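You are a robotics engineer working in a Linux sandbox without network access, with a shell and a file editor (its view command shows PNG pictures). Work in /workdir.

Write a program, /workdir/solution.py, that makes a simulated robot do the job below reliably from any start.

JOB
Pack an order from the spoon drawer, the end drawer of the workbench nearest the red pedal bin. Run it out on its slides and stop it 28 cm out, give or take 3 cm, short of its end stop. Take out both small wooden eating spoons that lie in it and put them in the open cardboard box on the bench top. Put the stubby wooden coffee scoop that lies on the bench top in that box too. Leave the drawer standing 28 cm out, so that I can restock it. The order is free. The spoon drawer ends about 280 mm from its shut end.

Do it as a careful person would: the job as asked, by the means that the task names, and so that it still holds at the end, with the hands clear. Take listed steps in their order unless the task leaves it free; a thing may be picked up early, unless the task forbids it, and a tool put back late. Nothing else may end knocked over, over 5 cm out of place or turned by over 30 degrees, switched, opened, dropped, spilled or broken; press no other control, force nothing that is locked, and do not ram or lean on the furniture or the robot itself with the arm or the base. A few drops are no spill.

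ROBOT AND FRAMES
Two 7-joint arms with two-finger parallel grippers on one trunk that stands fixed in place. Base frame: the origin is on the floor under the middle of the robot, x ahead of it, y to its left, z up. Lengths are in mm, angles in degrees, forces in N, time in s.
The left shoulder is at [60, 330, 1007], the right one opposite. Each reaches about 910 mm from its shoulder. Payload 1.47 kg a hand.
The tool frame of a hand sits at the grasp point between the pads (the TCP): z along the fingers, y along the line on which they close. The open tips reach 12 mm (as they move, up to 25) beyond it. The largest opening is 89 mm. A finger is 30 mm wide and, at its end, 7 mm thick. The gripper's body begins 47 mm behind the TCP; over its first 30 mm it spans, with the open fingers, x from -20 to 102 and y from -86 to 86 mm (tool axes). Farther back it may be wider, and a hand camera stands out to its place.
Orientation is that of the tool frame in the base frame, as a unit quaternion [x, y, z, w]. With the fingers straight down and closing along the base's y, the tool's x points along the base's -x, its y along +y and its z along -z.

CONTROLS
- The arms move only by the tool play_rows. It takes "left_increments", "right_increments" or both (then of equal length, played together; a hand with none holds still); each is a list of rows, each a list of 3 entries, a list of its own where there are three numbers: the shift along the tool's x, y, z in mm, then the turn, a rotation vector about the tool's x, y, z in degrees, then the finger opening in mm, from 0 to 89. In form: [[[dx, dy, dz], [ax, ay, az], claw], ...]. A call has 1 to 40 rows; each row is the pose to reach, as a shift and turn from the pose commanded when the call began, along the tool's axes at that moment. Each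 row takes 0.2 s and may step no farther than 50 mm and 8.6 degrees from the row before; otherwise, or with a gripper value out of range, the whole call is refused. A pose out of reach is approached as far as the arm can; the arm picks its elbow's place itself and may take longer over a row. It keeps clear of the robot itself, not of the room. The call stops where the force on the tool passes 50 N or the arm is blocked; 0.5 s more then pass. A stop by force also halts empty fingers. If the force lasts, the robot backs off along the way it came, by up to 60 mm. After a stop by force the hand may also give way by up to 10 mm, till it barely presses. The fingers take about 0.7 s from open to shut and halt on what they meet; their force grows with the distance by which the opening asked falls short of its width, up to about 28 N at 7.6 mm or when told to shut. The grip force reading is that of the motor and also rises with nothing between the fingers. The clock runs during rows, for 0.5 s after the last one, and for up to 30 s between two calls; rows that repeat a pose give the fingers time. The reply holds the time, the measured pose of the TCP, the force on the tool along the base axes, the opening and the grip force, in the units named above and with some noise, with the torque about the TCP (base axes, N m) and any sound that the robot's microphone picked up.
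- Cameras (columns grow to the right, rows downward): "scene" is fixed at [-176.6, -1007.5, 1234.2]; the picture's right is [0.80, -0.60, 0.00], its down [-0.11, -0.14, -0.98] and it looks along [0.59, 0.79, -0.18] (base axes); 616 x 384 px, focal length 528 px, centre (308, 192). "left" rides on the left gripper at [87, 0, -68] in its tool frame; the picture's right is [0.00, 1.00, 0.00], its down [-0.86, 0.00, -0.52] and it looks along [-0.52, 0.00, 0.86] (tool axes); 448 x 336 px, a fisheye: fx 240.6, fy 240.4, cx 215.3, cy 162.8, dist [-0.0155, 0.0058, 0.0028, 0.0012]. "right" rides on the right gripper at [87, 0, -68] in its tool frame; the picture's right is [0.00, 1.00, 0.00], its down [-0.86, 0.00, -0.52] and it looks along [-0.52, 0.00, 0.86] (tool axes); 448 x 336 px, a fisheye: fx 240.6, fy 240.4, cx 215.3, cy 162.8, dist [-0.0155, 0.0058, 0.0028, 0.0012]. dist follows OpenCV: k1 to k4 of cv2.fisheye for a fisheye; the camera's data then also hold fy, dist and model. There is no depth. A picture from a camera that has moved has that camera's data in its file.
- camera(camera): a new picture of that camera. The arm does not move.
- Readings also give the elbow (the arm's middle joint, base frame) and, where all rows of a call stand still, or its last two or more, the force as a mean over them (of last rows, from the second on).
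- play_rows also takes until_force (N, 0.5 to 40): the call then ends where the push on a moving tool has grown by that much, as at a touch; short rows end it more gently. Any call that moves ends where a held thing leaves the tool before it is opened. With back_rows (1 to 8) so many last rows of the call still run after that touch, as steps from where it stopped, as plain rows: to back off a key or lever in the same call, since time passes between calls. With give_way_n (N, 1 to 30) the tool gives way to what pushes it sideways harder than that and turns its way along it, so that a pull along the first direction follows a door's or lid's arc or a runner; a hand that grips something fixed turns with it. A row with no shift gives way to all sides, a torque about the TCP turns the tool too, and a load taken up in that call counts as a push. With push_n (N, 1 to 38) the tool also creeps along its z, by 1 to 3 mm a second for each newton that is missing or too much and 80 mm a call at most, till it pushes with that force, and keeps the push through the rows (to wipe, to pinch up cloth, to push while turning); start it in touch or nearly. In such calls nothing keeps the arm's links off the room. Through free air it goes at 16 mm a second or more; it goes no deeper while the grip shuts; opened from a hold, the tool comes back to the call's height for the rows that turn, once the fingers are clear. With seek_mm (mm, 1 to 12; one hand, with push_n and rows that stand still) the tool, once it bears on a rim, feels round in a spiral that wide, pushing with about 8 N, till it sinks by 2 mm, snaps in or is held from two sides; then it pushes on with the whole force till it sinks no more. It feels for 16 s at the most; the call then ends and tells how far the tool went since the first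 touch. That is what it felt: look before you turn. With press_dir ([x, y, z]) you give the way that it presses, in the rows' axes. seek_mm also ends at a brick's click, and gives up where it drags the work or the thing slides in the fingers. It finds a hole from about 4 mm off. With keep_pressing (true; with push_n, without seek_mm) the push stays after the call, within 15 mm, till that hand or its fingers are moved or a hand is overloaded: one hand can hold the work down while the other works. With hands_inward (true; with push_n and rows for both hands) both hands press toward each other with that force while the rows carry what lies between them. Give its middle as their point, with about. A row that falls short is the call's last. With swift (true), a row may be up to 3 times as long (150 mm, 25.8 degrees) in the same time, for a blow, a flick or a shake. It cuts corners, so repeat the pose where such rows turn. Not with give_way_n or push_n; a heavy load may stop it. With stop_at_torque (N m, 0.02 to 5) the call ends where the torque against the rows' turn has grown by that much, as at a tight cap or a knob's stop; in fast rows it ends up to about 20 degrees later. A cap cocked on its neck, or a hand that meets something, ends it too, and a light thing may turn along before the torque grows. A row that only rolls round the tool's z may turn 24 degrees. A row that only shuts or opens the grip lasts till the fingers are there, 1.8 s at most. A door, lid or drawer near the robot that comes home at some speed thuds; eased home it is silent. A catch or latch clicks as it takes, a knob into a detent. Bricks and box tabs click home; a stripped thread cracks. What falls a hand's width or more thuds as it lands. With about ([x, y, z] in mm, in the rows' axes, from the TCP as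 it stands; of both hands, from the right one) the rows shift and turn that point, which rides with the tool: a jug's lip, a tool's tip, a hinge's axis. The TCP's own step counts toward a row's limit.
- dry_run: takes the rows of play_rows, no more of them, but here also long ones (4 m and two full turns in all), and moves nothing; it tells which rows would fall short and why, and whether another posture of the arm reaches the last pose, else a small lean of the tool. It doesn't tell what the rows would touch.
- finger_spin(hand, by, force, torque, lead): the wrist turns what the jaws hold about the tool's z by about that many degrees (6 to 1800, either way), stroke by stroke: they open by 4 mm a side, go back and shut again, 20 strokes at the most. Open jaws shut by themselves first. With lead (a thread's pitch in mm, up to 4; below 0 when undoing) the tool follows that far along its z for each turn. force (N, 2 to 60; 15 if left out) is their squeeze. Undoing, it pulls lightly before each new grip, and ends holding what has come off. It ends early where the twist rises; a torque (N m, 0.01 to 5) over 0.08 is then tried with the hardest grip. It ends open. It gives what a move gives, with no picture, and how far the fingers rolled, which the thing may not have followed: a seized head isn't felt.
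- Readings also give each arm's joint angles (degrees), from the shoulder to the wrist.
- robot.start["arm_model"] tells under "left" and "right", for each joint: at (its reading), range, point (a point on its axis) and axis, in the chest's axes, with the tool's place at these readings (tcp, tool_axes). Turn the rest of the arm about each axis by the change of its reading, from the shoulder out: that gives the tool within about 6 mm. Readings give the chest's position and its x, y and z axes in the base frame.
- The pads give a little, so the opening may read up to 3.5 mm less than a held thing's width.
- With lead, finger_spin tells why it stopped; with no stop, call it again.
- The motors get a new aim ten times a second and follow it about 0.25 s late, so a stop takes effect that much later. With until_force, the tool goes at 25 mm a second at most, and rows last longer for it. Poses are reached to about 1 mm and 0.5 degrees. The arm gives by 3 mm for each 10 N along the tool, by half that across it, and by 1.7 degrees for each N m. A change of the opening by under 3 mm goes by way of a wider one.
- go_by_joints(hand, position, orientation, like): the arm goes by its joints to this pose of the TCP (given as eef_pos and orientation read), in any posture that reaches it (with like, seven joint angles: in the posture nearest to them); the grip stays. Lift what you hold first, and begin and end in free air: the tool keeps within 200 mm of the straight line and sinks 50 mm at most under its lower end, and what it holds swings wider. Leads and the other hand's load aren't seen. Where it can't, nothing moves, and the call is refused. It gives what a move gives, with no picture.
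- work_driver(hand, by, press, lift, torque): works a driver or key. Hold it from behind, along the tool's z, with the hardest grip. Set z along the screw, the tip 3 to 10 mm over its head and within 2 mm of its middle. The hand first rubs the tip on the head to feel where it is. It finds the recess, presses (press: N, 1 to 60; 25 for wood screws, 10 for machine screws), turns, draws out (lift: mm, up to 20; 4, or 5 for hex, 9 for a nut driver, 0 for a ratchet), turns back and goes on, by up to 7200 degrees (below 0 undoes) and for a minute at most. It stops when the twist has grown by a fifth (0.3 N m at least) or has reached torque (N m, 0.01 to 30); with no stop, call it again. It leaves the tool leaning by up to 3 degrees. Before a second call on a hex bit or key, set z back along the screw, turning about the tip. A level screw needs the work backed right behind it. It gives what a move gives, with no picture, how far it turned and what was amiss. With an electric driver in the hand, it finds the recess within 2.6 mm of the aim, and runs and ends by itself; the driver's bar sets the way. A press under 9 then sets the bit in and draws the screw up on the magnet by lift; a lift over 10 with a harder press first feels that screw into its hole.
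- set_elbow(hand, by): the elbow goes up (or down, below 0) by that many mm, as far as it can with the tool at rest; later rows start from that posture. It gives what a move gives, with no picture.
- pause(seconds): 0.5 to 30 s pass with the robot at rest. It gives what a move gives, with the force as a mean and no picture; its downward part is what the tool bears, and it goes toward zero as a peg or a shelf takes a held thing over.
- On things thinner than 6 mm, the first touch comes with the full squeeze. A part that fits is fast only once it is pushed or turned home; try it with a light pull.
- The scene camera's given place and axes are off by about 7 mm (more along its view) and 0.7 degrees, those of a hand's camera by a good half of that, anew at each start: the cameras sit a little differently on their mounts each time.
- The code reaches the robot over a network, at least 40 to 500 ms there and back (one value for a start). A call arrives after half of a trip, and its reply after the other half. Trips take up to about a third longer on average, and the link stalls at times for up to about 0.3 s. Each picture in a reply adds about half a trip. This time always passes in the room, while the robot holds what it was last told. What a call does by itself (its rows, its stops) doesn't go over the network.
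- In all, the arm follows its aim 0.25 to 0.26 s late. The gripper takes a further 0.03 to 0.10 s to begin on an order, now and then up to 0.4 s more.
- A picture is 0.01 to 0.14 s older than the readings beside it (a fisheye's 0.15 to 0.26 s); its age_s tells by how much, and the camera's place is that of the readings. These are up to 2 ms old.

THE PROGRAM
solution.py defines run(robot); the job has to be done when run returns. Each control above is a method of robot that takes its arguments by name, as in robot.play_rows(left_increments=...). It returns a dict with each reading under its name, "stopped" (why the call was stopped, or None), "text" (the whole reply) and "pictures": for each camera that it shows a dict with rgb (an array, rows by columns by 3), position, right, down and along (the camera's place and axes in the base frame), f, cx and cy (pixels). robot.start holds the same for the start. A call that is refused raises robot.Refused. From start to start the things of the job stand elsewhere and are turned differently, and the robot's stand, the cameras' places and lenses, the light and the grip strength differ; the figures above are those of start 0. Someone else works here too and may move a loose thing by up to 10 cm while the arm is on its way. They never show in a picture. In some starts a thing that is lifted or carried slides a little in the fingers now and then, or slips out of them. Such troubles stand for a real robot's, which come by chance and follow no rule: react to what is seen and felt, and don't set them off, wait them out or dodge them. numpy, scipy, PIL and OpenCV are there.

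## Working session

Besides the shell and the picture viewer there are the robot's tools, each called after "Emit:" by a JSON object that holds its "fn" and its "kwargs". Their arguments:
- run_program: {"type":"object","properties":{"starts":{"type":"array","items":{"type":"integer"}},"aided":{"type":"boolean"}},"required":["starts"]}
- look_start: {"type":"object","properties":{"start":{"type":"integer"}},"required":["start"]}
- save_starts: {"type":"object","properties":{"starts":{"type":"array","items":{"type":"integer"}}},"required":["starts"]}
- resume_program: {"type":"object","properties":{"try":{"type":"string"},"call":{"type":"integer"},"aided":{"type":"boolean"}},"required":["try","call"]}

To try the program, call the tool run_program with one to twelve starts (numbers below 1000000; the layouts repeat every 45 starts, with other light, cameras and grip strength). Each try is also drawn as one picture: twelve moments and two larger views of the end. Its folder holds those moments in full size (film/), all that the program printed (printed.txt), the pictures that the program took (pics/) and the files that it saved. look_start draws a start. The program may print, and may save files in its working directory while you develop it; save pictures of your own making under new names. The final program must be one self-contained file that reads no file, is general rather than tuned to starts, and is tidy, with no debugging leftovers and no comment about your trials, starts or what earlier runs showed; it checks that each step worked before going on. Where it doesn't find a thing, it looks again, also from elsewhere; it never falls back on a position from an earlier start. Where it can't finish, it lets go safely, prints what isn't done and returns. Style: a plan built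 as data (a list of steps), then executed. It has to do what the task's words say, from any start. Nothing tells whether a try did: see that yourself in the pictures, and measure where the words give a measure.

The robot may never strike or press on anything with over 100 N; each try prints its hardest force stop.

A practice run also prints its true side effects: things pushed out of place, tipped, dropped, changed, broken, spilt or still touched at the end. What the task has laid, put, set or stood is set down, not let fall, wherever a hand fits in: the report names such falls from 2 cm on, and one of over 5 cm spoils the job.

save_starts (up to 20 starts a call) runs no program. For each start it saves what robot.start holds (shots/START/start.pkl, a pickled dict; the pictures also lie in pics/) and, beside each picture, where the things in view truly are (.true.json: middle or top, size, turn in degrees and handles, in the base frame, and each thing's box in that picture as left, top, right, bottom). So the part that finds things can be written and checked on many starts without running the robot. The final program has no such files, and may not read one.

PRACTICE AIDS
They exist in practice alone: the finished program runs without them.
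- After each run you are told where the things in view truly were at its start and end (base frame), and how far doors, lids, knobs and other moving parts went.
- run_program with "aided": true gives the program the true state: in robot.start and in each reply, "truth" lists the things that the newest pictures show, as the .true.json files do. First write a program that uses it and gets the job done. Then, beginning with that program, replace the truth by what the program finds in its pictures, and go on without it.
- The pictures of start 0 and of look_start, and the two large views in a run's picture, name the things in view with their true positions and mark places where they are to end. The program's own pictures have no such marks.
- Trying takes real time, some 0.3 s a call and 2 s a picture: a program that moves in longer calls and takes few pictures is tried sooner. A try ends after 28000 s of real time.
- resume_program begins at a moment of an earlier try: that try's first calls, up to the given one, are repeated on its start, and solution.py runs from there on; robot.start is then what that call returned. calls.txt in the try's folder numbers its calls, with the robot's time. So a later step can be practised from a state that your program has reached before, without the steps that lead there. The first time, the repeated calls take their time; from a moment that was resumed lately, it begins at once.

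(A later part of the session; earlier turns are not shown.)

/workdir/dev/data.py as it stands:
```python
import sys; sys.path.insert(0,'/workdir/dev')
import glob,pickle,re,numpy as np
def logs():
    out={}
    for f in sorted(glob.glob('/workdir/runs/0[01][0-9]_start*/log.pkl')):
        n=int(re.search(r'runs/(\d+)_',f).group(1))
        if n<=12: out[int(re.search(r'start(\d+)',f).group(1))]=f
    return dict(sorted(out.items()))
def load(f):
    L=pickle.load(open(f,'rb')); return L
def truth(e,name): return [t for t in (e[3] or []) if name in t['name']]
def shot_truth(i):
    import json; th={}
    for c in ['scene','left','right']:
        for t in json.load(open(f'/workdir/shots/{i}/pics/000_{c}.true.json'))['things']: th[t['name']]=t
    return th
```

```bash
cd /workdir; ls; ls dev dev/p; wc -l dev/p/*; cat dev/p/a_geometry.py
```

```text
dev
pics
runs
shots
solution.py
start0
tab.py
dev:
base.py
cal.pkl
cam.py
data.py
e1.py
e2.py
e3.py
e4.py
e5.py
e6.py
e7.py
e8.py
fk.py
hand.py
match.py
mv.py
mv2.py
p
show.py
t.py
t_b.py
t_cal.py
t_m.py
t_p.py
t_v.py
truth.pkl

dev/p:
a_geometry.py
b_vision.py
c_plan.py
d_hand.py
  225 dev/p/a_geometry.py
  189 dev/p/b_vision.py
  139 dev/p/c_plan.py
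  102 dev/p/d_hand.py
  655 total
"""Pack an order: two spoons from the spoon drawer and the coffee scoop go into the box.

Things are found by matching their outlines in the hand cameras' pictures. Grasps and
the ways in and out are chosen by testing a wire model of the hand against the bench,
the drawer and the box. Poses are 4 x 4 matrices in the base frame; mm, degrees, N.
"""
from dataclasses import dataclass
from types import SimpleNamespace

import cv2
import numpy as np
from scipy.optimize import least_squares, minimize
from scipy.spatial.transform import Rotation

# ---------------------------------------------------------------------------- poses

X, Y, Z = np.eye(3)


def shift(x=0.0, y=0.0, z=0.0):
    offsets = np.stack(np.broadcast_arrays(x, y, z), -1)
    poses = np.tile(np.eye(4), offsets.shape[:-1] + (1, 1))
    poses[..., :3, 3] = offsets
    return poses


def spin(axis, degrees):
    vectors = np.asarray(degrees, float)[..., None] * axis
    poses = shift(np.zeros(vectors.shape[:-1]))
    turns = Rotation.from_rotvec(vectors.reshape(-1, 3), degrees=True).as_matrix()
    poses[..., :3, :3] = turns.reshape(vectors.shape[:-1] + (3, 3))
    return poses


def attitude(lean_x, lean_y, yaw):
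    """Fingers down, camera toward `yaw`, then the tips tilted toward +x and +y."""
    lean = np.multiply.outer(lean_y, X) - np.multiply.outer(lean_x, Y)
    return spin(lean, 1.0) @ spin(Z, yaw) @ spin(X, 180)


def angles(pose):
    """The three numbers from which `attitude` makes this orientation."""
    tool = pose[:3, 2]
    lean = unit(tool[:2]) * np.degrees(np.arccos(np.clip(-tool[2], -1, 1)))
    level = attitude(*lean, 0)[:3, :3].T @ pose[:3, 0]
    return np.r_[lean, np.degrees(np.arctan2(-level[1], level[0]))]


def blend(start, end, shares, long_way=False):
    """Poses on the straight way between two poses, the fingers staying downward."""
    first = np.r_[start[:3, 3], angles(start)]
    change = np.r_[end[:3, 3], angles(end)] - first
    change[5] = (change[5] + 180) % 360 - 180
    change[5] -= 360 * np.sign(change[5]) * long_way
    values = (first + np.multiply.outer(shares, change)).T
    return shift(*values[:3]) @ attitude(*values[3:])


def apply(poses, points):
    return points @ poses[..., :3, :3].swapaxes(-1, -2) + poses[..., None, :3, 3]


def lowest(poses, points):
    return (poses[..., 2, :3] @ points.T).min(-1) + poses[..., 2, 3]


def distance(a, b):
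    return np.linalg.norm(a[..., :3, 3] - b[..., :3, 3], axis=-1)


def unit(vectors):
    return vectors / (np.linalg.norm(vectors, axis=-1, keepdims=True) + 1e-9)


def across(vectors, axis):
    return vectors - axis * (vectors * axis).sum(-1, keepdims=True)


def both_signs(*values):
    return sorted({*values, *(-v for v in values)})


def combinations(**choices):
    grids = np.meshgrid(*choices.values(), indexing="ij")
    return SimpleNamespace(**{name: grid.ravel() for name, grid in zip(choices, grids)})


def wire(corners, spacing=7.0):
    corners = np.asarray(corners, float)
    edges = [np.linspace(a, b, int(np.linalg.norm(b - a) / spacing) + 1, endpoint=False)
             for a, b in zip(corners, corners[1:])]
    return np.vstack(edges + [corners[-1:]])


# ------------------------------------------------------------------------ the robot

SHOULDERS = {"left": np.array([60.0, 330, 1007]), "right": np.array([60.0, -330, 1007])}
UPPER_ARM, FOREARM, WRIST_BACK, WRIST_ASIDE, LINK_RADIUS = 297.7, 351.2, 247, 76, 55
CAMERA = np.array([87.0, 0, -68])
OPEN = 89


def finger_parts(opening):
    """Corners of the blade and of the links of the +y finger, on their +x side."""
    pad = opening / 2
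    swing = np.arcsin((pad - 9) / 55)
    tip = 55 * np.cos(swing) - 29.9
    knuckle = [7, 35 + 54 * np.sin(swing + 0.506), 54 * np.cos(swing + 0.506) - 89]
    blade = [[0, pad + 7, tip], [12, pad + 7, tip], [15, pad + 7, tip - 3], [15, pad + 7, tip - 43],
             [15, pad, tip - 43], [15, pad, tip - 3]]
    links = [[7, pad + 13, tip - 11], [8, pad + 14, tip - 38], [12, pad + 18, tip - 45],
             knuckle, [7, 45, -88]]
    return np.array(blade), np.array(links)


def hand_cloud(opening):
    """Points along the edges of the hand, its camera and its wrist, in the tool frame."""
    blade, links = finger_parts(opening)
    finger = np.vstack([wire(blade[:4]), wire(links)])
    body = [[[-22, 0, -47], [-22, 30, -47], [-37, 10, -150]], [[-14, 49, -50], [-20, 41, -150]],
            [[31, 0, -47], [31, 36, -47], [37, 10, -150]], [[22, 50, -50], [20, 41, -150]],
            [[4, 52, -52], [0, 48, -135], [0, 53, -156], [0, 53, -174]],
            [[-33, 17, -82], [-58, 17, -82], [-58, 17, -118], [-38, 17, -118]],
            [[38, 8, -122], [72, 15, -76], [92, 15, -63], [106, 15, -85], [86, 15, -99], [38, 8, -130]]]
    body += [[[38 * np.cos(a), 38 * np.sin(a), z] for z in (-150, -270)] for a in np.radians(range(15, 180, 30))]
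    half = np.vstack([finger, finger * [-1, 1, 1]] + [wire(line, 12) for line in body])
    return np.vstack([half, half * [1, -1, 1]])


def posture(side, poses):
    """Estimate the arm at these tool poses, with its elbow up and a little outward."""
    shoulder, tool = SHOULDERS[side], poses[..., :3, 2]
    flange = poses[..., :3, 3] - WRIST_BACK * tool - shoulder
    span = np.linalg.norm(flange - WRIST_ASIDE * unit(across(flange, tool)), axis=-1, keepdims=True)
    foot = np.minimum((span ** 2 + UPPER_ARM ** 2 - FOREARM ** 2) / (2 * span), UPPER_ARM)
    outward = unit(across(Z + 0.4 * np.sign(shoulder[1]) * Y, unit(flange)))
    elbow = foot * unit(flange) + np.sqrt(np.maximum(UPPER_ARM ** 2 - foot ** 2, 0)) * outward
    aside = unit(across(elbow - flange, tool))
    roll = np.arctan2(-(aside * poses[..., :3, 1]).sum(-1), -(aside * poses[..., :3, 0]).sum(-1))
    return SimpleNamespace(spare=UPPER_ARM + FOREARM - span[..., 0], roll=np.degrees(roll),
                           wrist=shoulder + flange + WRIST_ASIDE * aside, elbow=shoulder + elbow)


# ------------------------------------------------------------------------ the things

# The bench frame lies on the top's front edge, over the middle of the spoon drawer,
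# x pointing into the bench. The drawer's frame is the same, moved out with the drawer.
# The box frame lies on the bench top under the middle of the opening, x lengthwise.
# A block is given by its lowest and its highest corner.
BENCH_TOP = 880.0
BENCH_CORNER = 312.0
BENCH_BLOCKS = [([0, -1500, -19], [900, BENCH_CORNER, 0]),
                ([28, -1500, -62], [900, 270, -19]),
                ([28, 190, -880], [900, 270, -19]),
                ([28, -1500, -880], [900, -190, -19]),
                ([-12, -600, -160], [28, -300, -130])]
DRAWER_FLOOR = -182.0
DRAWER_BLOCKS = [([-10, -190, -200], [51, 190, -69]),
                 ([51, -183, -200], [62, 183, -110]),
                 ([51, 171, -200], [460, 190, -110]),
                 ([51, -190, -200], [460, -171, -110]),
                 ([440, -190, -200], [460, 190, -110])]
HANDLE = shift(-5, 0, -145)
BOX_FLOOR, BOX_RIM = 3.0, 90.0
BOX_PROFILE = np.array([[133.5, 63, BOX_RIM], [153.5, 83, 47], [134, 63.5, 0]])
BOX_BLOCKS = [([-156, 60, -20], [156, 86, BOX_RIM]), ([-156, -86, -20], [156, -60, BOX_RIM]),
              ([130, -86, -20], [156, 86, BOX_RIM]), ([-156, -86, -20], [-130, 86, BOX_RIM])]


class Utensil:
    """A handle and a bowl. Its frame lies on the support, x pointing to the bowl."""

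    def __init__(self, name, handle, bowl, heights, stations):
        self.name, self.stations = name, stations
        self.handle = np.array(handle, float)
        self.middle_height = heights[0]
        centre, length, width = bowl
        arc = np.radians(np.linspace(148, 0, 30))
        side = np.vstack([self.handle, np.c_[centre + length * np.cos(arc), width * np.sin(arc)]])
        ring = np.vstack([side, side[-2::-1] * [1, -1]])
        run = np.r_[0, np.cumsum(np.linalg.norm(np.diff(ring, axis=0), axis=1))]
        marks = np.arange(0, run[-1], 3.0)
        x, y = (np.interp(marks, run, column) for column in ring.T)
        self.points = np.c_[x, y, np.interp(x, [centre - length - 15, centre - length], heights)]
        self.normals = unit(np.cross(np.roll(self.points, -1, 0) - np.roll(self.points, 1, 0), Z))
        self.side = side
        self.bowl = centre
        self.cloud = np.vstack([self.points[::3], [[centre, 0, 0], [x.min() + 5, 0, heights[0] - 5]]])
        self.blocks = [([x.min(), -self.handle[:, 1].max(), -20], [centre, self.handle[:, 1].max(), heights[0] + 4]),
                       ([centre - length, -width, -20], [centre + length, width, heights[1] + 3])]

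    def half_width(self, station):
        return np.interp(station, *self.side.T)

    def outline(self, eye):
        return self.points, self.normals


SPOON = Utensil("spoon", [(-86, 0), (-85.5, 5), (-81, 8), (-74, 8.5), (-40, 7.5), (13, 4.7), (22, 6)],
                bowl=(56.5, 29.5, 20.3), heights=(5, 10), stations={-45: 0, -68: 0.5, -20: 0.5, 6: 1.5, 56.5: 6})
SCOOP = Utensil("scoop", [(-57, 0), (-56.9, 7), (-54, 9.5), (-46, 10), (-8, 6.5), (1, 8)],
                bowl=(31, 26, 24.5), heights=(13, 17), stations={-36: 0, -22: 0.5, -46: 0.5})


def clearance(poses, cloud, bodies):
    """Least gap between the cloud, carried by each pose, and the bodies (frame, blocks)."""
    gap = np.full(poses.shape[:-2], 100.0)
    cloud = np.asarray(cloud, np.float32).T
    for frame, blocks in bodies:
        local = (np.linalg.inv(frame) @ poses).astype(np.float32)
        points = local[..., :3, :3] @ cloud + local[..., :3, 3:]
        for low, high in np.float32(blocks)[..., None]:
            outside = np.abs(points - (low + high) / 2) - (high - low) / 2
            gap = np.minimum(gap, outside.max(-2).min(-1))
    return gap


def arm_allows(side, poses, bodies):
    """Whether the poses are in easy reach, with the wrist and the forearm clear."""
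    arm = posture(side, poses)
    links = np.stack([arm.wrist + share * (arm.elbow - arm.wrist) for share in (0, 0.2, 0.4)])
    room = clearance(shift(*np.moveaxis(links, -1, 0)), [[0, 0, 0]], bodies).min(0)
    return (arm.spare > 6) & (np.abs(arm.roll) < 150) & (room > LINK_RADIUS)
```

```bash
cd /workdir; cat dev/p/b_vision.py dev/p/c_plan.py
```

```text
# --------------------------------------------------------------------------- seeing


class View:
    """A fisheye picture from a hand, with the camera's mounting error taken out."""

    def __init__(self, picture, tool, opening, mount_error):
        self.rgb = picture["rgb"]
        self.given = (np.asarray(picture["position"], float),
                      np.column_stack([picture[key] for key in ("right", "down", "along")]))
        self.focal = np.array([picture["f"], picture["fy"]])
        self.centre = np.array([picture["cx"], picture["cy"]])
        self.lens = np.r_[np.asarray(picture["dist"])[::-1], 1.0]
        self.correct(mount_error)
        self.free = np.zeros(self.rgb.shape[:2], np.uint8)
        cv2.circle(self.free, np.int32(self.centre).tolist(), 250, 1, -1)
        blade, links = finger_parts(opening)
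        for part in (blade, links[:-1]):
            for mirror in (1, -1):
                corners = np.vstack([part, part * [-1, 1, 1]]) * [1, mirror, 1]
                hull = cv2.convexHull(np.int32(self.project(apply(tool, corners))))
                cv2.fillConvexPoly(self.free, hull, 0)
        self.free[-26:] = 0
        self.free = cv2.erode(self.free, np.ones((13, 13)))

    def correct(self, mount_error):
        position, axes = self.given
        self.position = position + axes @ mount_error[:3]
        self.axes = axes @ spin(mount_error[3:], 1.0)[:3, :3]

    def project(self, points):
        local = (points - self.position) @ self.axes
        radius = np.hypot(local[..., 0], local[..., 1]) + 1e-9
        angle = np.minimum(np.arctan2(radius, local[..., 2]), 1.4)
        scale = angle * np.polyval(self.lens, angle ** 2) / radius
        return self.centre + self.focal * local[..., :2] * scale[..., None]

    def on_plane(self, pixels, height):
        flat = (pixels - self.centre) / self.focal
        angle = bent = np.linalg.norm(flat, axis=-1, keepdims=True)
        for _ in range(4):
            angle = bent / np.polyval(self.lens, angle ** 2)
        rays = np.concatenate([unit(flat) * np.sin(angle), np.cos(angle)], -1) @ self.axes.T
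        return self.position + rays * (height - self.position[2]) / rays[..., 2:]

    def sample(self, image, points):
        pixels = self.project(points).astype(np.float32)
        return cv2.remap(image, pixels[..., 0], pixels[..., 1], cv2.INTER_LINEAR)

    def tone(self, mix):
        """A mix of the colours' logarithms: its steps do not depend on the light."""
        return cv2.GaussianBlur(np.log(self.rgb.astype(np.float32) + 8) @ np.float32(mix), (0, 0), 0.6)


def raster(area, height, cell):
    x, y = np.meshgrid(np.arange(*area[:2], cell), np.arange(*area[2:], cell), indexing="ij")
    return np.dstack([x, y, np.full(x.shape, float(height))])


@dataclass
class Pattern:
    """An outline to look for. Its normals point to where the tone is higher."""
    outline: object
    mix: tuple
    spans: tuple = (1.5,)
    cell: float = 2.0
    yaws: range = range(0, 360, 4)
    least_score: float = 0.66


def edges(*lines):
    """A fixed outline of straight lines (start, end, normal)."""
    points = [wire(line[:2], 4.0) for line in lines]
    normals = [np.tile(line[2], (len(row), 1)) for line, row in zip(lines, points)]
    return lambda eye: (np.vstack(points), np.vstack(normals))


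def box_outline(eye):
    """Seen from the eye, each side of the box ends at its rim, its flap or its foot."""
    lines = []
    for axis, sideways in ((0, Y * (BOX_PROFILE[0, 1] - 6)), (1, X * (BOX_PROFILE[0, 0] - 6))):
        for normal in (np.eye(3)[axis], -np.eye(3)[axis]):
            corner = BOX_PROFILE[np.argmax((BOX_PROFILE[:, axis] - eye @ normal) / (eye[2] - BOX_PROFILE[:, 2]))]
            middle = normal * corner[axis] + Z * corner[2]
            lines.append((middle - sideways, middle + sideways, normal))
    return edges(*lines)(eye)


BENCH_PATTERN = Pattern(edges(([0, -350, 0], [0, BENCH_CORNER, 0], X), ([0, BENCH_CORNER, 0], [400, BENCH_CORNER, 0], -Y)),
                        mix=(0, 3, 0), spans=(6, 2.5), cell=3.0, yaws=range(-12, 13, 2), least_score=0.35)
HANDLE_PATTERN = Pattern(edges(([-5, -58, 0], [-5, 58, 0], X), ([5, -58, 0], [5, 58, 0], -X),
                               *[([12, y + side * 5, 0], [30, y + side * 5, 0], -side * Y)
                                 for y in (-67.5, 70.5) for side in (-1, 1)]),
                         mix=(-8, 0, 8), yaws=range(1), least_score=0.4)
PANEL_PATTERN = Pattern(edges(([33, -185, -69], [33, 185, -69], X), ([51, -185, -69], [51, 185, -69], -X),
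                              ([35, 190, -69], [49, 190, -69], -Y), ([35, -190, -69], [49, -190, -69], Y)),
                        mix=(8, 0, -3), spans=(2.0,), yaws=range(1), least_score=0.6)
BOX_PATTERN = Pattern(box_outline, mix=(0, 0, 3), spans=(8, 3), cell=3.0, yaws=range(0, 180, 3), least_score=0.55)
ON_DARK, ON_PALE = (12, 0, -4), (24, 0, -16)


def locate(view, pattern, frame, area, count=3, least_seen=1.0):
    """Where the pattern lies within an area of the frame: (score, pose), best first.

    Outline that is hidden counts as missing, but for the share beyond `least_seen`.
    """
    image, cell = view.tone(pattern.mix), pattern.cell
    points, normals = pattern.outline(Z * (BOX_RIM + 1))
    reach = int(np.linalg.norm(points[:, :2], axis=1).max() / cell) + 2
    grid = raster(np.add(area, np.array([-1, 1, -1, 1]) * (reach + 1) * cell), points[:, 2].mean(), cell)
    flat = cv2.GaussianBlur(view.sample(image, apply(frame, grid)), (0, 0), 0.7)
    slope = np.dstack(np.gradient(flat)) * 4.5 / cell
    free = cv2.erode(view.sample(view.free, apply(frame, grid)), np.ones((3, 3)))
    slope = np.float32(unit(slope) * (np.tanh(np.linalg.norm(slope, axis=2)) * free)[..., None])
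    votes = []
    for turn in spin(Z, pattern.yaws):
        kernel = np.zeros((2 * reach + 1, 2 * reach + 1, 2), np.float32)
        rows, columns, _ = np.rint(apply(turn, points) / cell).astype(int).T + reach
        np.add.at(kernel, (rows, columns), apply(turn, normals)[:, :2])
        votes.append(cv2.matchTemplate(slope, kernel, cv2.TM_CCORR))
    best, best_yaw = np.max(votes, 0), np.argmax(votes, 0)

    def placed(guess):
        return frame @ shift(guess[0], guess[1]) @ spin(Z, guess[2])

    def misfit(guess, outline, span):
        sides = apply(placed(guess), np.stack([outline[0] + span * outline[1], outline[0] - span * outline[1]]))
        tones, seen = view.sample(image, sides), view.sample(view.free, sides).min(0)
        return -(np.tanh(tones[0] - tones[1]) * seen).sum() / max(seen.sum(), least_seen * len(seen))

    found = []
    for _ in range(count):
        row, column = np.unravel_index(best.argmax(), best.shape)
        guess = np.r_[grid[row + reach, column + reach, :2], pattern.yaws[best_yaw[row, column]]]
        best[max(row - 10, 0):row + 11, max(column - 10, 0):column + 11] = -np.inf
        for span in pattern.spans:
            outline = pattern.outline(apply(np.linalg.inv(placed(guess)), view.position[None])[0])
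            simplex = guess + np.vstack([np.zeros(3), np.diag([span, span, 1.5])])
            fit = minimize(misfit, guess, (outline, span), "Nelder-Mead",
                           options={"initial_simplex": simplex, "xatol": 0.1, "fatol": 1e-3})
            guess = fit.x
        if -fit.fun >= pattern.least_score:
            found.append((-fit.fun, placed(guess)))
    return sorted(found, key=lambda match: -match[0])


def matched_pixels(views, grid, reach, half=12):
    """Pixels at which pairs of views show the same patch of the grid's plane."""
    grains, usable, margin = [], [], half + reach
    for view in views:
        flat = view.sample(view.tone(Z), grid)
        grains.append(np.tanh(12 * (cv2.GaussianBlur(flat, (0, 0), 1) - cv2.GaussianBlur(flat, (0, 0), 5))))
        usable.append(cv2.erode(view.sample(view.free, grid), np.ones((2 * half + 1,) * 2)))
    for a in range(len(views)):
        for b in range(a):
            pairs = []
            for r, c in np.mgrid[margin:grid.shape[0] - margin:12, margin:grid.shape[1] - margin:12].reshape(2, -1).T:
                if not (usable[a][r, c] and usable[b][r, c]):
                    continue
                score = cv2.matchTemplate(grains[b][r - margin:r + margin + 1, c - margin:c + margin + 1],
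                                          grains[a][r - half:r + half + 1, c - half:c + half + 1], cv2.TM_CCOEFF_NORMED)
                i, j = np.unravel_index(score.argmax(), score.shape)
                if score[i, j] > 0.7 and 0 < min(i, j) and max(i, j) < 2 * reach:
                    before, at, after = np.c_[score[i - 1:i + 2, j], score[i, j - 1:j + 2]]
                    offset = [i - reach, j - reach] + (before - after) / np.minimum(2 * (before - 2 * at + after), -1e-6)
                    pairs.append((grid[r, c], grid[r, c] + offset @ [grid[1, 0] - grid[0, 0], grid[0, 1] - grid[0, 0]]))
            if pairs:
                pairs = np.array(pairs)
                yield views[a], views[b], views[a].project(pairs[:, 0]), views[b].project(pairs[:, 1])


def calibrate(views, grid):
    """The camera's mounting error that makes the views agree on the grain of the bench top."""
    def residuals(error, matches, scale):
        for view in views:
            view.correct(error)
        misses = [(b.project(a.on_plane(in_a, BENCH_TOP)) - in_b) / scale for a, b, in_a, in_b in matches]
        misses = np.vstack(misses + [np.zeros((1, 2))])
        robust = misses / np.sqrt(1 + (misses ** 2).sum(1, keepdims=True)) / 2
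        return np.r_[robust.ravel(), error[:3] / 2.5, error[3:] / 0.25]

    mount_error = np.zeros(6)
    for reach, scale in ((12, 2.0), (4, 0.5)):
        matches = list(matched_pixels(views, grid, reach))
        mount_error = least_squares(residuals, mount_error, args=(matches, scale)).x
        residuals(mount_error, matches, scale)
    return mount_error


# ------------------------------------------------------------------------- planning

CARRY_HEIGHT = BENCH_TOP + BOX_RIM + 100
HOVER = 1.5
MARGIN = 4.0
RELEASE = 10.0


def crowding(gap):
    """Cost of passing this close to something."""
    return np.where(gap < MARGIN, np.inf, np.maximum(12 - gap, 0) ** 2 / 12)


def ranked(costs):
    return [i for i in np.argsort(costs, kind="stable") if np.isfinite(costs[i])]


def onto(poses, cloud, height):
    """Lower or raise the poses till the cloud's lowest point is at this height."""
    return shift(z=height - lowest(poses, cloud)) @ poses


def grasps(side, kind, item, bodies):
    """Pinches across the handle, best first, and the widest gap that any of them leaves."""
    c = combinations(station=list(kind.stations), flip=(0, 180), pitch=both_signs(0, 15, 30, 40, 48, 54, 60, 66),
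                     roll=both_signs(0, 6), play=(20, 11))
    tilt = spin(Z, c.flip) @ spin(Y, c.pitch) @ spin(X, c.roll + 180)
    pinch = shift(x=11 * np.clip(-tilt[:, 2, 0] * 4, -1, 1), z=21)
    poses = item @ shift(c.station) @ tilt @ np.linalg.inv(pinch)
    openings = np.round(2 * kind.half_width(c.station) + c.play)
    gaps = np.full(len(poses), -100.0)
    for opening in np.unique(openings):
        cloud, chosen = hand_cloud(opening), openings == opening
        poses[chosen] = onto(poses[chosen], cloud[cloud[:, 2] > 0], item[2, 3] + HOVER)
        chosen &= arm_allows(side, poses, bodies) & (lowest(poses, cloud[cloud[:, 2] < -30]) > item[2, 3] + 10)
        gaps[chosen] = clearance(poses[chosen], cloud, bodies)
    costs = (crowding(gaps) + (c.pitch / 35) ** 2 + np.abs(c.roll) / 2 + (20 - c.play) / 4
             + [kind.stations[s] for s in c.station])
    return [SimpleNamespace(pose=poses[i], opening=openings[i], width=2 * kind.half_width(c.station[i]),
                            held=np.linalg.inv(poses[i]) @ item, cost=costs[i]) for i in ranked(costs)], gaps.max()


def way_out(side, start, opening, load, outward, bodies):
    """Three poses that lead from a place of work up to free air, and their cost."""
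    c = combinations(axial=(1, 0), back=np.arange(0, 220, 30), aside=both_signs(0, 50), rise=(60, 95, 140))
    near = shift(z=14 * (1 - c.axial)) @ start @ shift(z=-22 * c.axial)
    middle = shift(*(np.outer(outward, c.back) + np.outer(np.cross(Z, outward), c.aside) + np.outer(Z, c.rise))) @ start
    top = shift(z=CARRY_HEIGHT - middle[:, 2, 3]) @ middle
    costs = (c.back + np.abs(c.aside) + np.abs(c.rise - 95)) / 150
    costs[~arm_allows(side, np.stack([near, middle, top]), bodies).all(0)] = np.inf
    cloud = hand_cloud(opening)
    load_gap = np.minimum(clearance(start, load, bodies), MARGIN) if len(load) else 0
    for a, b, shares in ((start, near, (0.5, 1)), (near, middle, np.arange(1, 7) / 6), (middle, top, np.arange(1, 9) / 8)):
        for share in shares:
            alive = np.isfinite(costs)
            poses = (a + share * (b - a))[alive]
            gaps = clearance(poses, cloud, bodies)
            if len(load):
                gaps = np.minimum(gaps, clearance(poses, load, bodies) + MARGIN + 0.5 - load_gap * (b is not top))
            costs[alive] += crowding(gaps) / 8
    best = np.argmin(costs)
    return [near[best], middle[best], top[best]], costs[best]


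def set_down(side, kind, grasp, spots, floor, bodies, contents):
    """The hand's pose that lays the held thing most gently on one of the spots, and its cost."""
    cloud, load = hand_cloud(grasp.width + RELEASE), apply(grasp.held, kind.cloud)
    items = onto(spots.poses, np.vstack([kind.cloud, apply(np.linalg.inv(grasp.held), cloud[cloud[:, 2] > 0])]), floor)
    poses = items @ np.linalg.inv(grasp.held)
    fall = np.maximum(items[:, 2, 3] - floor, 0)
    costs = spots.costs + (fall / 8) ** 2
    alive = np.flatnonzero(arm_allows(side, poses, bodies) & (poses[:, 2, 2] < -0.4))
    entry = onto(poses[alive], np.vstack([cloud, load]), BENCH_TOP + BOX_RIM + 25)
    usable = arm_allows(side, np.stack([entry, entry @ shift(z=-100)]), bodies).all(0)
    alive, entry = alive[usable], entry[usable]
    if not len(alive):
        return SimpleNamespace(cost=np.inf)
    costs = costs[alive] + crowding(clearance(poses[alive], cloud, bodies) - 1)
    costs += np.clip(4 - clearance(poses[alive], np.vstack([load, cloud[cloud[:, 2] > 0]]), contents), 0, 8) / 2
    best = np.argmin(costs)
    return SimpleNamespace(pose=poses[alive[best]], entry=entry[best], cost=costs[best], fall=fall[alive[best]])


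def resting_spots(kind, frame, bodies, **choices):
    """The poses among these choices in which the thing itself keeps clear of the bodies."""
    c = combinations(**choices)
    poses = frame @ shift(c.x, c.y) @ spin(Z, c.yaw) @ spin(Y, c.slope) @ spin(X, c.roll)
    costs = crowding(clearance(shift(z=20) @ poses, kind.cloud, bodies) - 5) + (c.roll / 25) ** 2
    return SimpleNamespace(poses=poses[np.isfinite(costs)], costs=costs[np.isfinite(costs)])


def box_spots(kind, box):
    return resting_spots(kind, box, [(box, BOX_BLOCKS)], x=both_signs(0, 30, 60), y=both_signs(0, 14, 28),
                         yaw=range(0, 360, 15), slope=(0, 6, 12, 18, 25, 32, 40), roll=both_signs(0, 12, 22, 32))


def nudges(side, kind, item, goal, bodies):
    """Sideways pushes with the shut fingertips that bring the thing nearer to the goal, best first."""
    c = combinations(lean=(0, 22, 36, 46, 53, 59), toward=range(0, 360, 30), yaw=range(0, 360, 30))
    cloud = hand_cloud(0)
    tips = cloud[cloud[:, 2] > -10]
    toward = np.radians(c.toward)
    tilts = onto(attitude(c.lean * np.cos(toward), c.lean * np.sin(toward), c.yaw), tips, HOVER)
    upright = lowest(tilts, cloud[cloud[:, 2] < -30]) > 10
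    tilts, leans = tilts[upright], c.lean[upright]
    points = apply(tilts, tips)
    middle = np.average(points[..., 0], 1, points[..., 2] < HOVER + 3)
    end, options = kind.side[0, 0], []
    for station, pivot in ((end + 22, kind.bowl), (end / 2, kind.bowl), (kind.bowl - 45, None), (kind.bowl, end + 15)):
        for sign in (1, -1):
            top = np.interp(station, *kind.points[:len(kind.points) // 2, ::2].T) + 2
            front = np.where(points[..., 2] < top, sign * points[..., 1], -np.inf).max(1)
            starts = item @ shift(station - middle, -sign * (kind.half_width(station) + 2 + front)) @ tilts
            usable = arm_allows(side, starts, bodies)
            starts, base = starts[usable], (leans[usable] / 35) ** 2
            gaps = clearance(starts, cloud, bodies)
            for stroke in (20, 40, 60):
                ends = shift(*(sign * stroke * item[:3, 1])) @ starts
                gaps[gaps >= MARGIN] = np.minimum(gaps[gaps >= MARGIN], clearance(ends[gaps >= MARGIN], cloud, bodies))
                if pivot is None:
                    outcome = item @ shift(y=sign * stroke)
                else:
                    swing = np.degrees(np.arctan(sign * stroke / (station - pivot)))
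                    outcome = item @ shift(pivot) @ spin(Z, swing) @ shift(-pivot)
                gain = remoteness(kind, item, goal) - remoteness(kind, outcome, goal)
                squeeze = max(0, -clearance(outcome, kind.cloud, bodies))
                costs = base + crowding(gaps) - gain / 2 + 3 * squeeze
                options += [SimpleNamespace(start=starts[i], end=ends[i], outcome=outcome, cost=costs[i], gain=gain,
                                            info=(station, sign, stroke, round(gaps[i])))
                            for i in ranked(costs)[:3] if gain > 3]
    return sorted(options, key=lambda option: option.cost)


def remoteness(kind, item, goal):
    stations = item @ shift(np.array(list(kind.stations)))
    reach = distance(stations, goal)
    return (reach.min() + reach[:3].mean()) / 2
```

```bash
cd /workdir; cat dev/p/d_hand.py dev/e8.py; cat dev/t_p.py
```

```text
# --------------------------------------------------------------------------- moving


class Mishap(Exception):
    """One attempt went wrong; a fresh look and another attempt may mend it."""


class Hand:
    def __init__(self, robot, side):
        self.robot, self.side = robot, side
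        self.reading = robot.start
        self.opening = OPEN
        self.load = np.zeros((0, 3))
        self.mount_error = None
        self.outward = 1 if side == "left" else -1
        self.rest = shift(300, 480 * self.outward, 1250) @ attitude(0, 0, 0)

    @property
    def pose(self):
        pose = shift(*self.reading[self.side + "_eef_pos"])
        pose[:3, :3] = Rotation.from_quat(self.reading[self.side + "_orientation"]).as_matrix()
        return pose

    @property
    def width(self):
        return self.reading[self.side + "_grip_width"]

    def look(self):
        picture = self.robot.camera(camera=self.side)["pictures"][self.side]
        return View(picture, self.pose, self.width, np.zeros(6) if self.mount_error is None else self.mount_error)

    def unwind(self):
        """Go by the joints to the resting pose, the wrist in the middle of its range."""
        self.reading = self.robot.go_by_joints(
            hand=self.side, position=self.rest[:3, 3].tolist(),
            orientation=Rotation.from_matrix(self.rest[:3, :3]).as_quat().tolist(),
            like=[-32, 0, 0, 90, 0, 60, -32])

    def path(self, start, goal, shares):
        """Poses from start to goal, turning the way round that spares the wrist's stop."""
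        paths = [blend(start, goal, np.linspace(0, 1, 25), long_way) for long_way in (False, True)]
        rolls = [np.abs(np.unwrap(posture(self.side, poses).roll, period=360)).max() for poses in paths]
        return blend(start, goal, shares, rolls[0] > max(rolls[1], 185))

    def extent(self, start, goal):
        """Length and turn of the way from start to goal."""
        turns = Rotation.from_matrix(self.path(start, goal, np.linspace(0, 1, 9))[:, :3, :3])
        return distance(start, goal), 8 * np.degrees((turns[:-1].inv() * turns[1:]).magnitude().max())

    def rows(self, poses):
        steps = np.linalg.inv(self.pose) @ poses
        turns = Rotation.from_matrix(steps[:, :3, :3]).as_rotvec(degrees=True)
        rows = [[step[:3, 3].tolist(), turn.tolist(), float(self.opening)] for step, turn in zip(steps, turns)]
        return {self.side + "_increments": rows}

    def can_follow(self, poses):
        stops = [self.pose, *poses]
        legs = [self.path(a, b, np.linspace(0, 1, int(self.extent(a, b)[1] / 45) + 2)[1:]) for a, b in zip(stops, stops[1:])]
        try:
            return "fall short" not in self.robot.dry_run(**self.rows(np.vstack(legs)[:40]))["text"]
        except self.robot.Refused:
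            return False

    def play(self, goal, step, **options):
        """Go straight to the goal in rows of at most `step` mm; tell why it stopped, if it did."""
        length, turn = self.extent(self.pose, goal)
        eased = "until_force" not in options
        count = int((1.5 if eased else 1) * max(length / step, turn / 7.5)) + 1
        if count > 38:
            halfway = self.path(self.pose, goal, np.array([0.5]))[0]
            return self.play(halfway, step, **options) or self.play(goal, step, **options)
        shares = np.minimum(np.arange(1, count + 3) / count, 1)
        poses = self.path(self.pose, goal, shares ** 2 * (3 - 2 * shares) if eased else shares)
        self.reading = self.robot.play_rows(**self.rows(poses), **options)
        return self.reading["stopped"]

    def move(self, goal, step=40, **options):
        stopped = self.play(goal, step, **options)
        if not stopped and distance(self.pose, goal) > 4:
            stopped = self.play(goal, min(step, 10), **options)
        if stopped or distance(self.pose, goal) > 6:
            raise Mishap(f"the {self.side} hand did not arrive ({stopped or 'out of reach'})")

    def creep(self, goal):
        """Move among things: slowly, and no farther than to a light touch."""
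        self.move(goal, 20, until_force=6)

    def feel(self, depth, force=2.5, step=2):
        """Sink by at most this depth; tell whether something stopped the hand."""
        return bool(self.play(shift(z=-depth) @ self.pose, step, until_force=force))

    def grip(self, opening):
        self.opening = opening
        self.reading = self.robot.play_rows(**self.rows(np.stack([self.pose] * 4)))


def viewpoint(target, range_mm, lean_x, lean_y, yaw):
    """The tool's pose from which the target shows above the fingertips."""
    sight = np.array([-np.sin(np.radians(20)), 0, np.cos(np.radians(20))])
    return shift(*target) @ attitude(lean_x, lean_y, yaw) @ shift(*(-range_mm * sight - CAMERA))


def tp(t,z): return shift(t['centre'][0],t['centre'][1],z)@spin(Z,t['yaw'])
def run(robot):
    h=Hand(robot,'left'); tr=robot.camera(camera='left')['truth']
    hd=[t for t in tr if 'spoon drawer' in t['name']][0]; bench=shift(hd['handles'][0][0]+5+hd['now'],hd['handles'][0][1],880); drawer=bench@shift(-hd['now'])
    box=shift(687,19,880)@spin(Z,BOXYAW)@shift(-2,2.75)
    bodies=[(bench,BENCH_BLOCKS),(drawer,DRAWER_BLOCKS),(box,BOX_BLOCKS)]
    spots=box_spots(SPOON,box)
    for k,t in enumerate([t for t in tr if 'eating' in t['name']]):
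        item=tp(t,698); G,_=grasps('left',SPOON,item,bodies)
        sp=spots
        if k==0:
            m=spots.poses[:,2,0]<-.55; sp=SimpleNamespace(poses=spots.poses[m],costs=spots.costs[m])
        for g in G:
            s=set_down('left',SPOON,g,sp,883,bodies[2:],[]); way,c=way_out('left',g.pose,g.opening,apply(g.held,SPOON.cloud),-X,bodies)
            if np.isfinite(s.cost+c): break
        print('plan',np.round(angles(g.pose)),g.opening,g.width,s.fall,np.round(angles(s.pose)),h.can_follow(way[::-1]+[g.pose]+way+[s.entry,s.pose]))
        h.opening=g.opening; h.move(shift(z=1090-h.pose[2,3])@h.pose); h.move(way[2]); h.creep(way[1]); h.look(); h.creep(way[0]); h.creep(shift(z=3)@g.pose)
        print('touch',h.feel(10),h.pose[2,3]-g.pose[2,3]); h.move(shift(z=1.2)@h.pose); h.grip(0); print('width',h.width)
        h.creep(way[0]); h.creep(way[1]); h.move(way[2]); h.move(s.entry@shift(z=-100)); h.look(); h.move(s.entry); h.look()
        if k==0:
            h.creep(shift(z=12)@s.pose); print('touch',h.feel(16),h.pose[2,3]-s.pose[2,3])
        else: h.creep(shift(z=45)@s.pose)
        print(s.fall,[(t['centre'],t['tilt']) for t in robot.camera(camera='left')['truth'] if 'eating' in t['name']])
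        h.grip(g.width+10); h.creep(s.entry); h.opening=89; h.move(viewpoint([687,19,883],300,30,-10,0)); print([(t['centre'],t['tilt']) for t in robot.camera(camera='left')['truth'] if 'eating' in t['name']])
import sys,time; sys.path.insert(0,'/workdir/dev')
exec(open('/workdir/dev/p/a_geometry.py').read()+open('/workdir/dev/p/c_plan.py').read())
import data,pickle,os
if not os.path.exists('/workdir/dev/truth.pkl'):
    T={}
    for i,f in data.logs().items():
        L=data.load(f); sp={}
        for e in L:
            for t in data.truth(e,'eating'): sp[tuple(np.round(np.array(t['centre'][:2])/15))]=t
        sp=list(sp.values()); sp=[s for k,s in enumerate(sp) if all(np.hypot(*(np.array(s['centre'][:2])-o['centre'][:2]))>15 for o in sp[k+1:])]
        T[i]=dict(hd=data.shot_truth(i)['spoon drawer']['handles'][0],spoons=sp,box=[data.truth(e,'box') for e in L if data.truth(e,'box')][-1][0],scoop=[data.truth(e,'scoop') for e in L if data.truth(e,'scoop')][-1][0],
           now=[t['now'] for e in L for t in data.truth(e,'spoon drawer')][-1])
    pickle.dump(T,open('/workdir/dev/truth.pkl','wb'))
T=pickle.load(open('/workdir/dev/truth.pkl','rb'))
def world(i,out=280):
    t=T[i]; bench=shift(t['hd'][0]+8.5,t['hd'][1],880); drawer=bench@shift(-out)
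    P=lambda t,z: shift(t['centre'][0],t['centre'][1],z)@spin(Z,t['yaw'])
    box=P(t['box'],880)@shift(-2,2.75)
    return bench,drawer,box,[shift(t['now']-out)@P(s,698) for s in t['spoons']],P(t['scoop'],880)

def transfer(kind,item,bodies,box,spots):
    best=None; anyg=False
    for side in ('left','right'):
        G,gap=grasps(side,kind,item,bodies); anyg|=bool(G)
        for g in G:
            if best and g.cost+2>best[0]: break
            s=set_down(side,kind,g,spots,883,[(box,BOX_BLOCKS)],[])
            if not np.isfinite(s.cost) or best and g.cost+s.cost>best[0]: continue
            w,c=way_out(side,g.pose,g.opening,apply(g.held,kind.cloud),-X,bodies)
            tot=g.cost+s.cost+c
            if np.isfinite(tot) and (not best or tot<best[0]): best=(tot,side,g,s,c)
    return best,anyg
def loc(bench,item):
    l=np.linalg.inv(bench)@item; return '(%.0f %.0f %.0f)'%(l[0,3],l[1,3],np.degrees(np.arctan2(l[1,0],l[0,0])))
def desc(best): return '%s g%.0f w%.0f s%.0f fall %.0f st %.0f'%(best[1][0],best[2].cost,best[4],best[3].cost,best[3].fall,np.linalg.inv(best[2].held)[0,3])
if __name__=='__main__':
  for i in range(int(sys.argv[1]),45,int(sys.argv[2])):
    bench,drawer,box,spoons,scoop=world(i)
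    for kind,item in [(SPOON,s) for s in spoons]+[(SCOOP,scoop)]:
        t0=time.time(); spots=box_spots(kind,box); txt=loc(bench,item); dr=drawer
        for k in range(6):
            bodies=[(bench,BENCH_BLOCKS),(dr,DRAWER_BLOCKS),(box,BOX_BLOCKS)] if kind is SPOON else [(box,BOX_BLOCKS)]
            best,anyg=transfer(kind,item,bodies,box,spots)
            if best: txt+=' '+desc(best); break
            if anyg or kind is SCOOP:
                txt+=' STAGE' if anyg else ' UNREACHABLE'; item=shift(z=-182)@bench@shift(-125)@spin(Z,10)
                best,_=transfer(kind,item,[(bench,BENCH_BLOCKS),(dr,DRAWER_BLOCKS),(box,BOX_BLOCKS)],box,spots); txt+=' '+(desc(best) if best else 'NONE'); break
            N=sorted([(n.cost,k,s,n) for s in ('left','right') for k,n in enumerate(nudges(s,kind,item,bench@shift(-125,0,-182),bodies))],key=lambda t:t[0])
            for _,_,s,n in N:
                if all(np.isfinite(way_out(s,p,0,[],-X,bodies)[1]) for p in (n.start,n.end)):
                    item=n.outcome; txt+=' nudge %s %s l%.0f'%(s[0],[int(v) for v in n.info],np.hypot(*angles(n.start)[:2])); break
            else:
                if dr is drawer: dr=shift(-25)@drawer; item=shift(-25)@item; txt+=' PULL'
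                else: txt+=' STUCK'; break
        print(i,kind.name,txt,'t%.0f'%(time.time()-t0),flush=True)
```

```bash
cd /workdir; grep -n BOXYAW solution.py | head; ls runs; tail -5 runs/009_start10/calls.txt; sed -n 40,44p runs/009_start10/calls.txt | cut -c1-200
```

```text
002_start1
005_start0
006_start5
007_start7
008_start15
008_start9
009_start0
009_start1
009_start10
009_start11
009_start12
009_start13
009_start2
009_start3
009_start4
009_start6
009_start7
009_start8
010_start14
010_start16
010_start17
010_start18
010_start19
010_start20
010_start21
010_start22
010_start23
010_start24
010_start25
010_start26
011_start27
011_start28
011_start29
011_start30
011_start31
011_start32
011_start33
011_start34
011_start35
011_start36
011_start37
011_start38
012_start39
012_start40
012_start41
012_start42
012_start43
012_start44
012_start5
013_start35
014_start44
015_start44
016_start44
38 89.1 s camera
39 91.0 s play_rows
40 91.1 s camera
41 92.9 s play_rows
42 93.0 s camera
40 91.1 s camera
41 92.9 s play_rows
42 93.0 s camera
```

Emit:
{"fn": "resume_program", "kwargs": {"try": "009_start10", "call": 42, "aided": true}}

```text
start 10: the program ran to its end; ended at 233 s after 50 calls; force stops 0; side effects: eating was dropped, not set down; finished eating spoon was let fall 6 cm into its place; picture: runs/017_start10/film.png
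truly, at the start (base frame, mm): spoon drawer middle [766.0, 48.0, 723.0], slid to 0.0 (shut 0.0, open 330.0); order box middle [687.0, 19.0, 925.0], turned 88.0 degrees; finished coffee scoop middle [756.0, 262.0, 890.0], turned 93.0 degrees
truly, at the end (base frame, mm): spoon drawer middle [486.0, 48.0, 723.0], slid to 279.4 (shut 0.0, open 330.0); finished eating spoon middle [691.0, -22.0, 892.0], turned 92.0 degrees; order box middle [687.0, 19.0, 925.0], turned 88.0 degrees; finished eating spoon middle [666.0, -16.0, 897.0], turned 108.0 degrees; finished coffee scoop middle [756.0, 262.0, 890.0], turned 93.0 degrees
truly, parts that move: spoon drawer slides from 0 (shut) to 330 (open) mm: 0 at the start, 0 to 279.5 on the way, 279.4 at the end; scoop drawer slides from 0 (shut) to 330 (open) mm: 0 at the start, 0 to 0 on the way, 0 at the end
plan [  14.    5. -162.] 35.0 15.294117647058824 47.49715391685925 [ -2. -55.  88.] True
touch True -0.6122949347600297
width 15.5
touch False -4.4705256161246325
47.49715391685925 [([694.0, -6.0, 934.0], 36)]
[([694.0, -22.0, 892.0], 0), ([553.0, 103.0, 704.0], 0)]
plan [  -0.    0. -141.] 35.0 15.294117647058824 27.20179093600609 [ 12. -22. -62.] True
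touch True -1.1392123608725342
width 17.1
27.20179093600609 [([694.0, -22.0, 892.0], 0), ([682.0, 19.0, 961.0], 25)]
[([691.0, -22.0, 892.0], 0), ([666.0, -16.0, 897.0], 5)]
```

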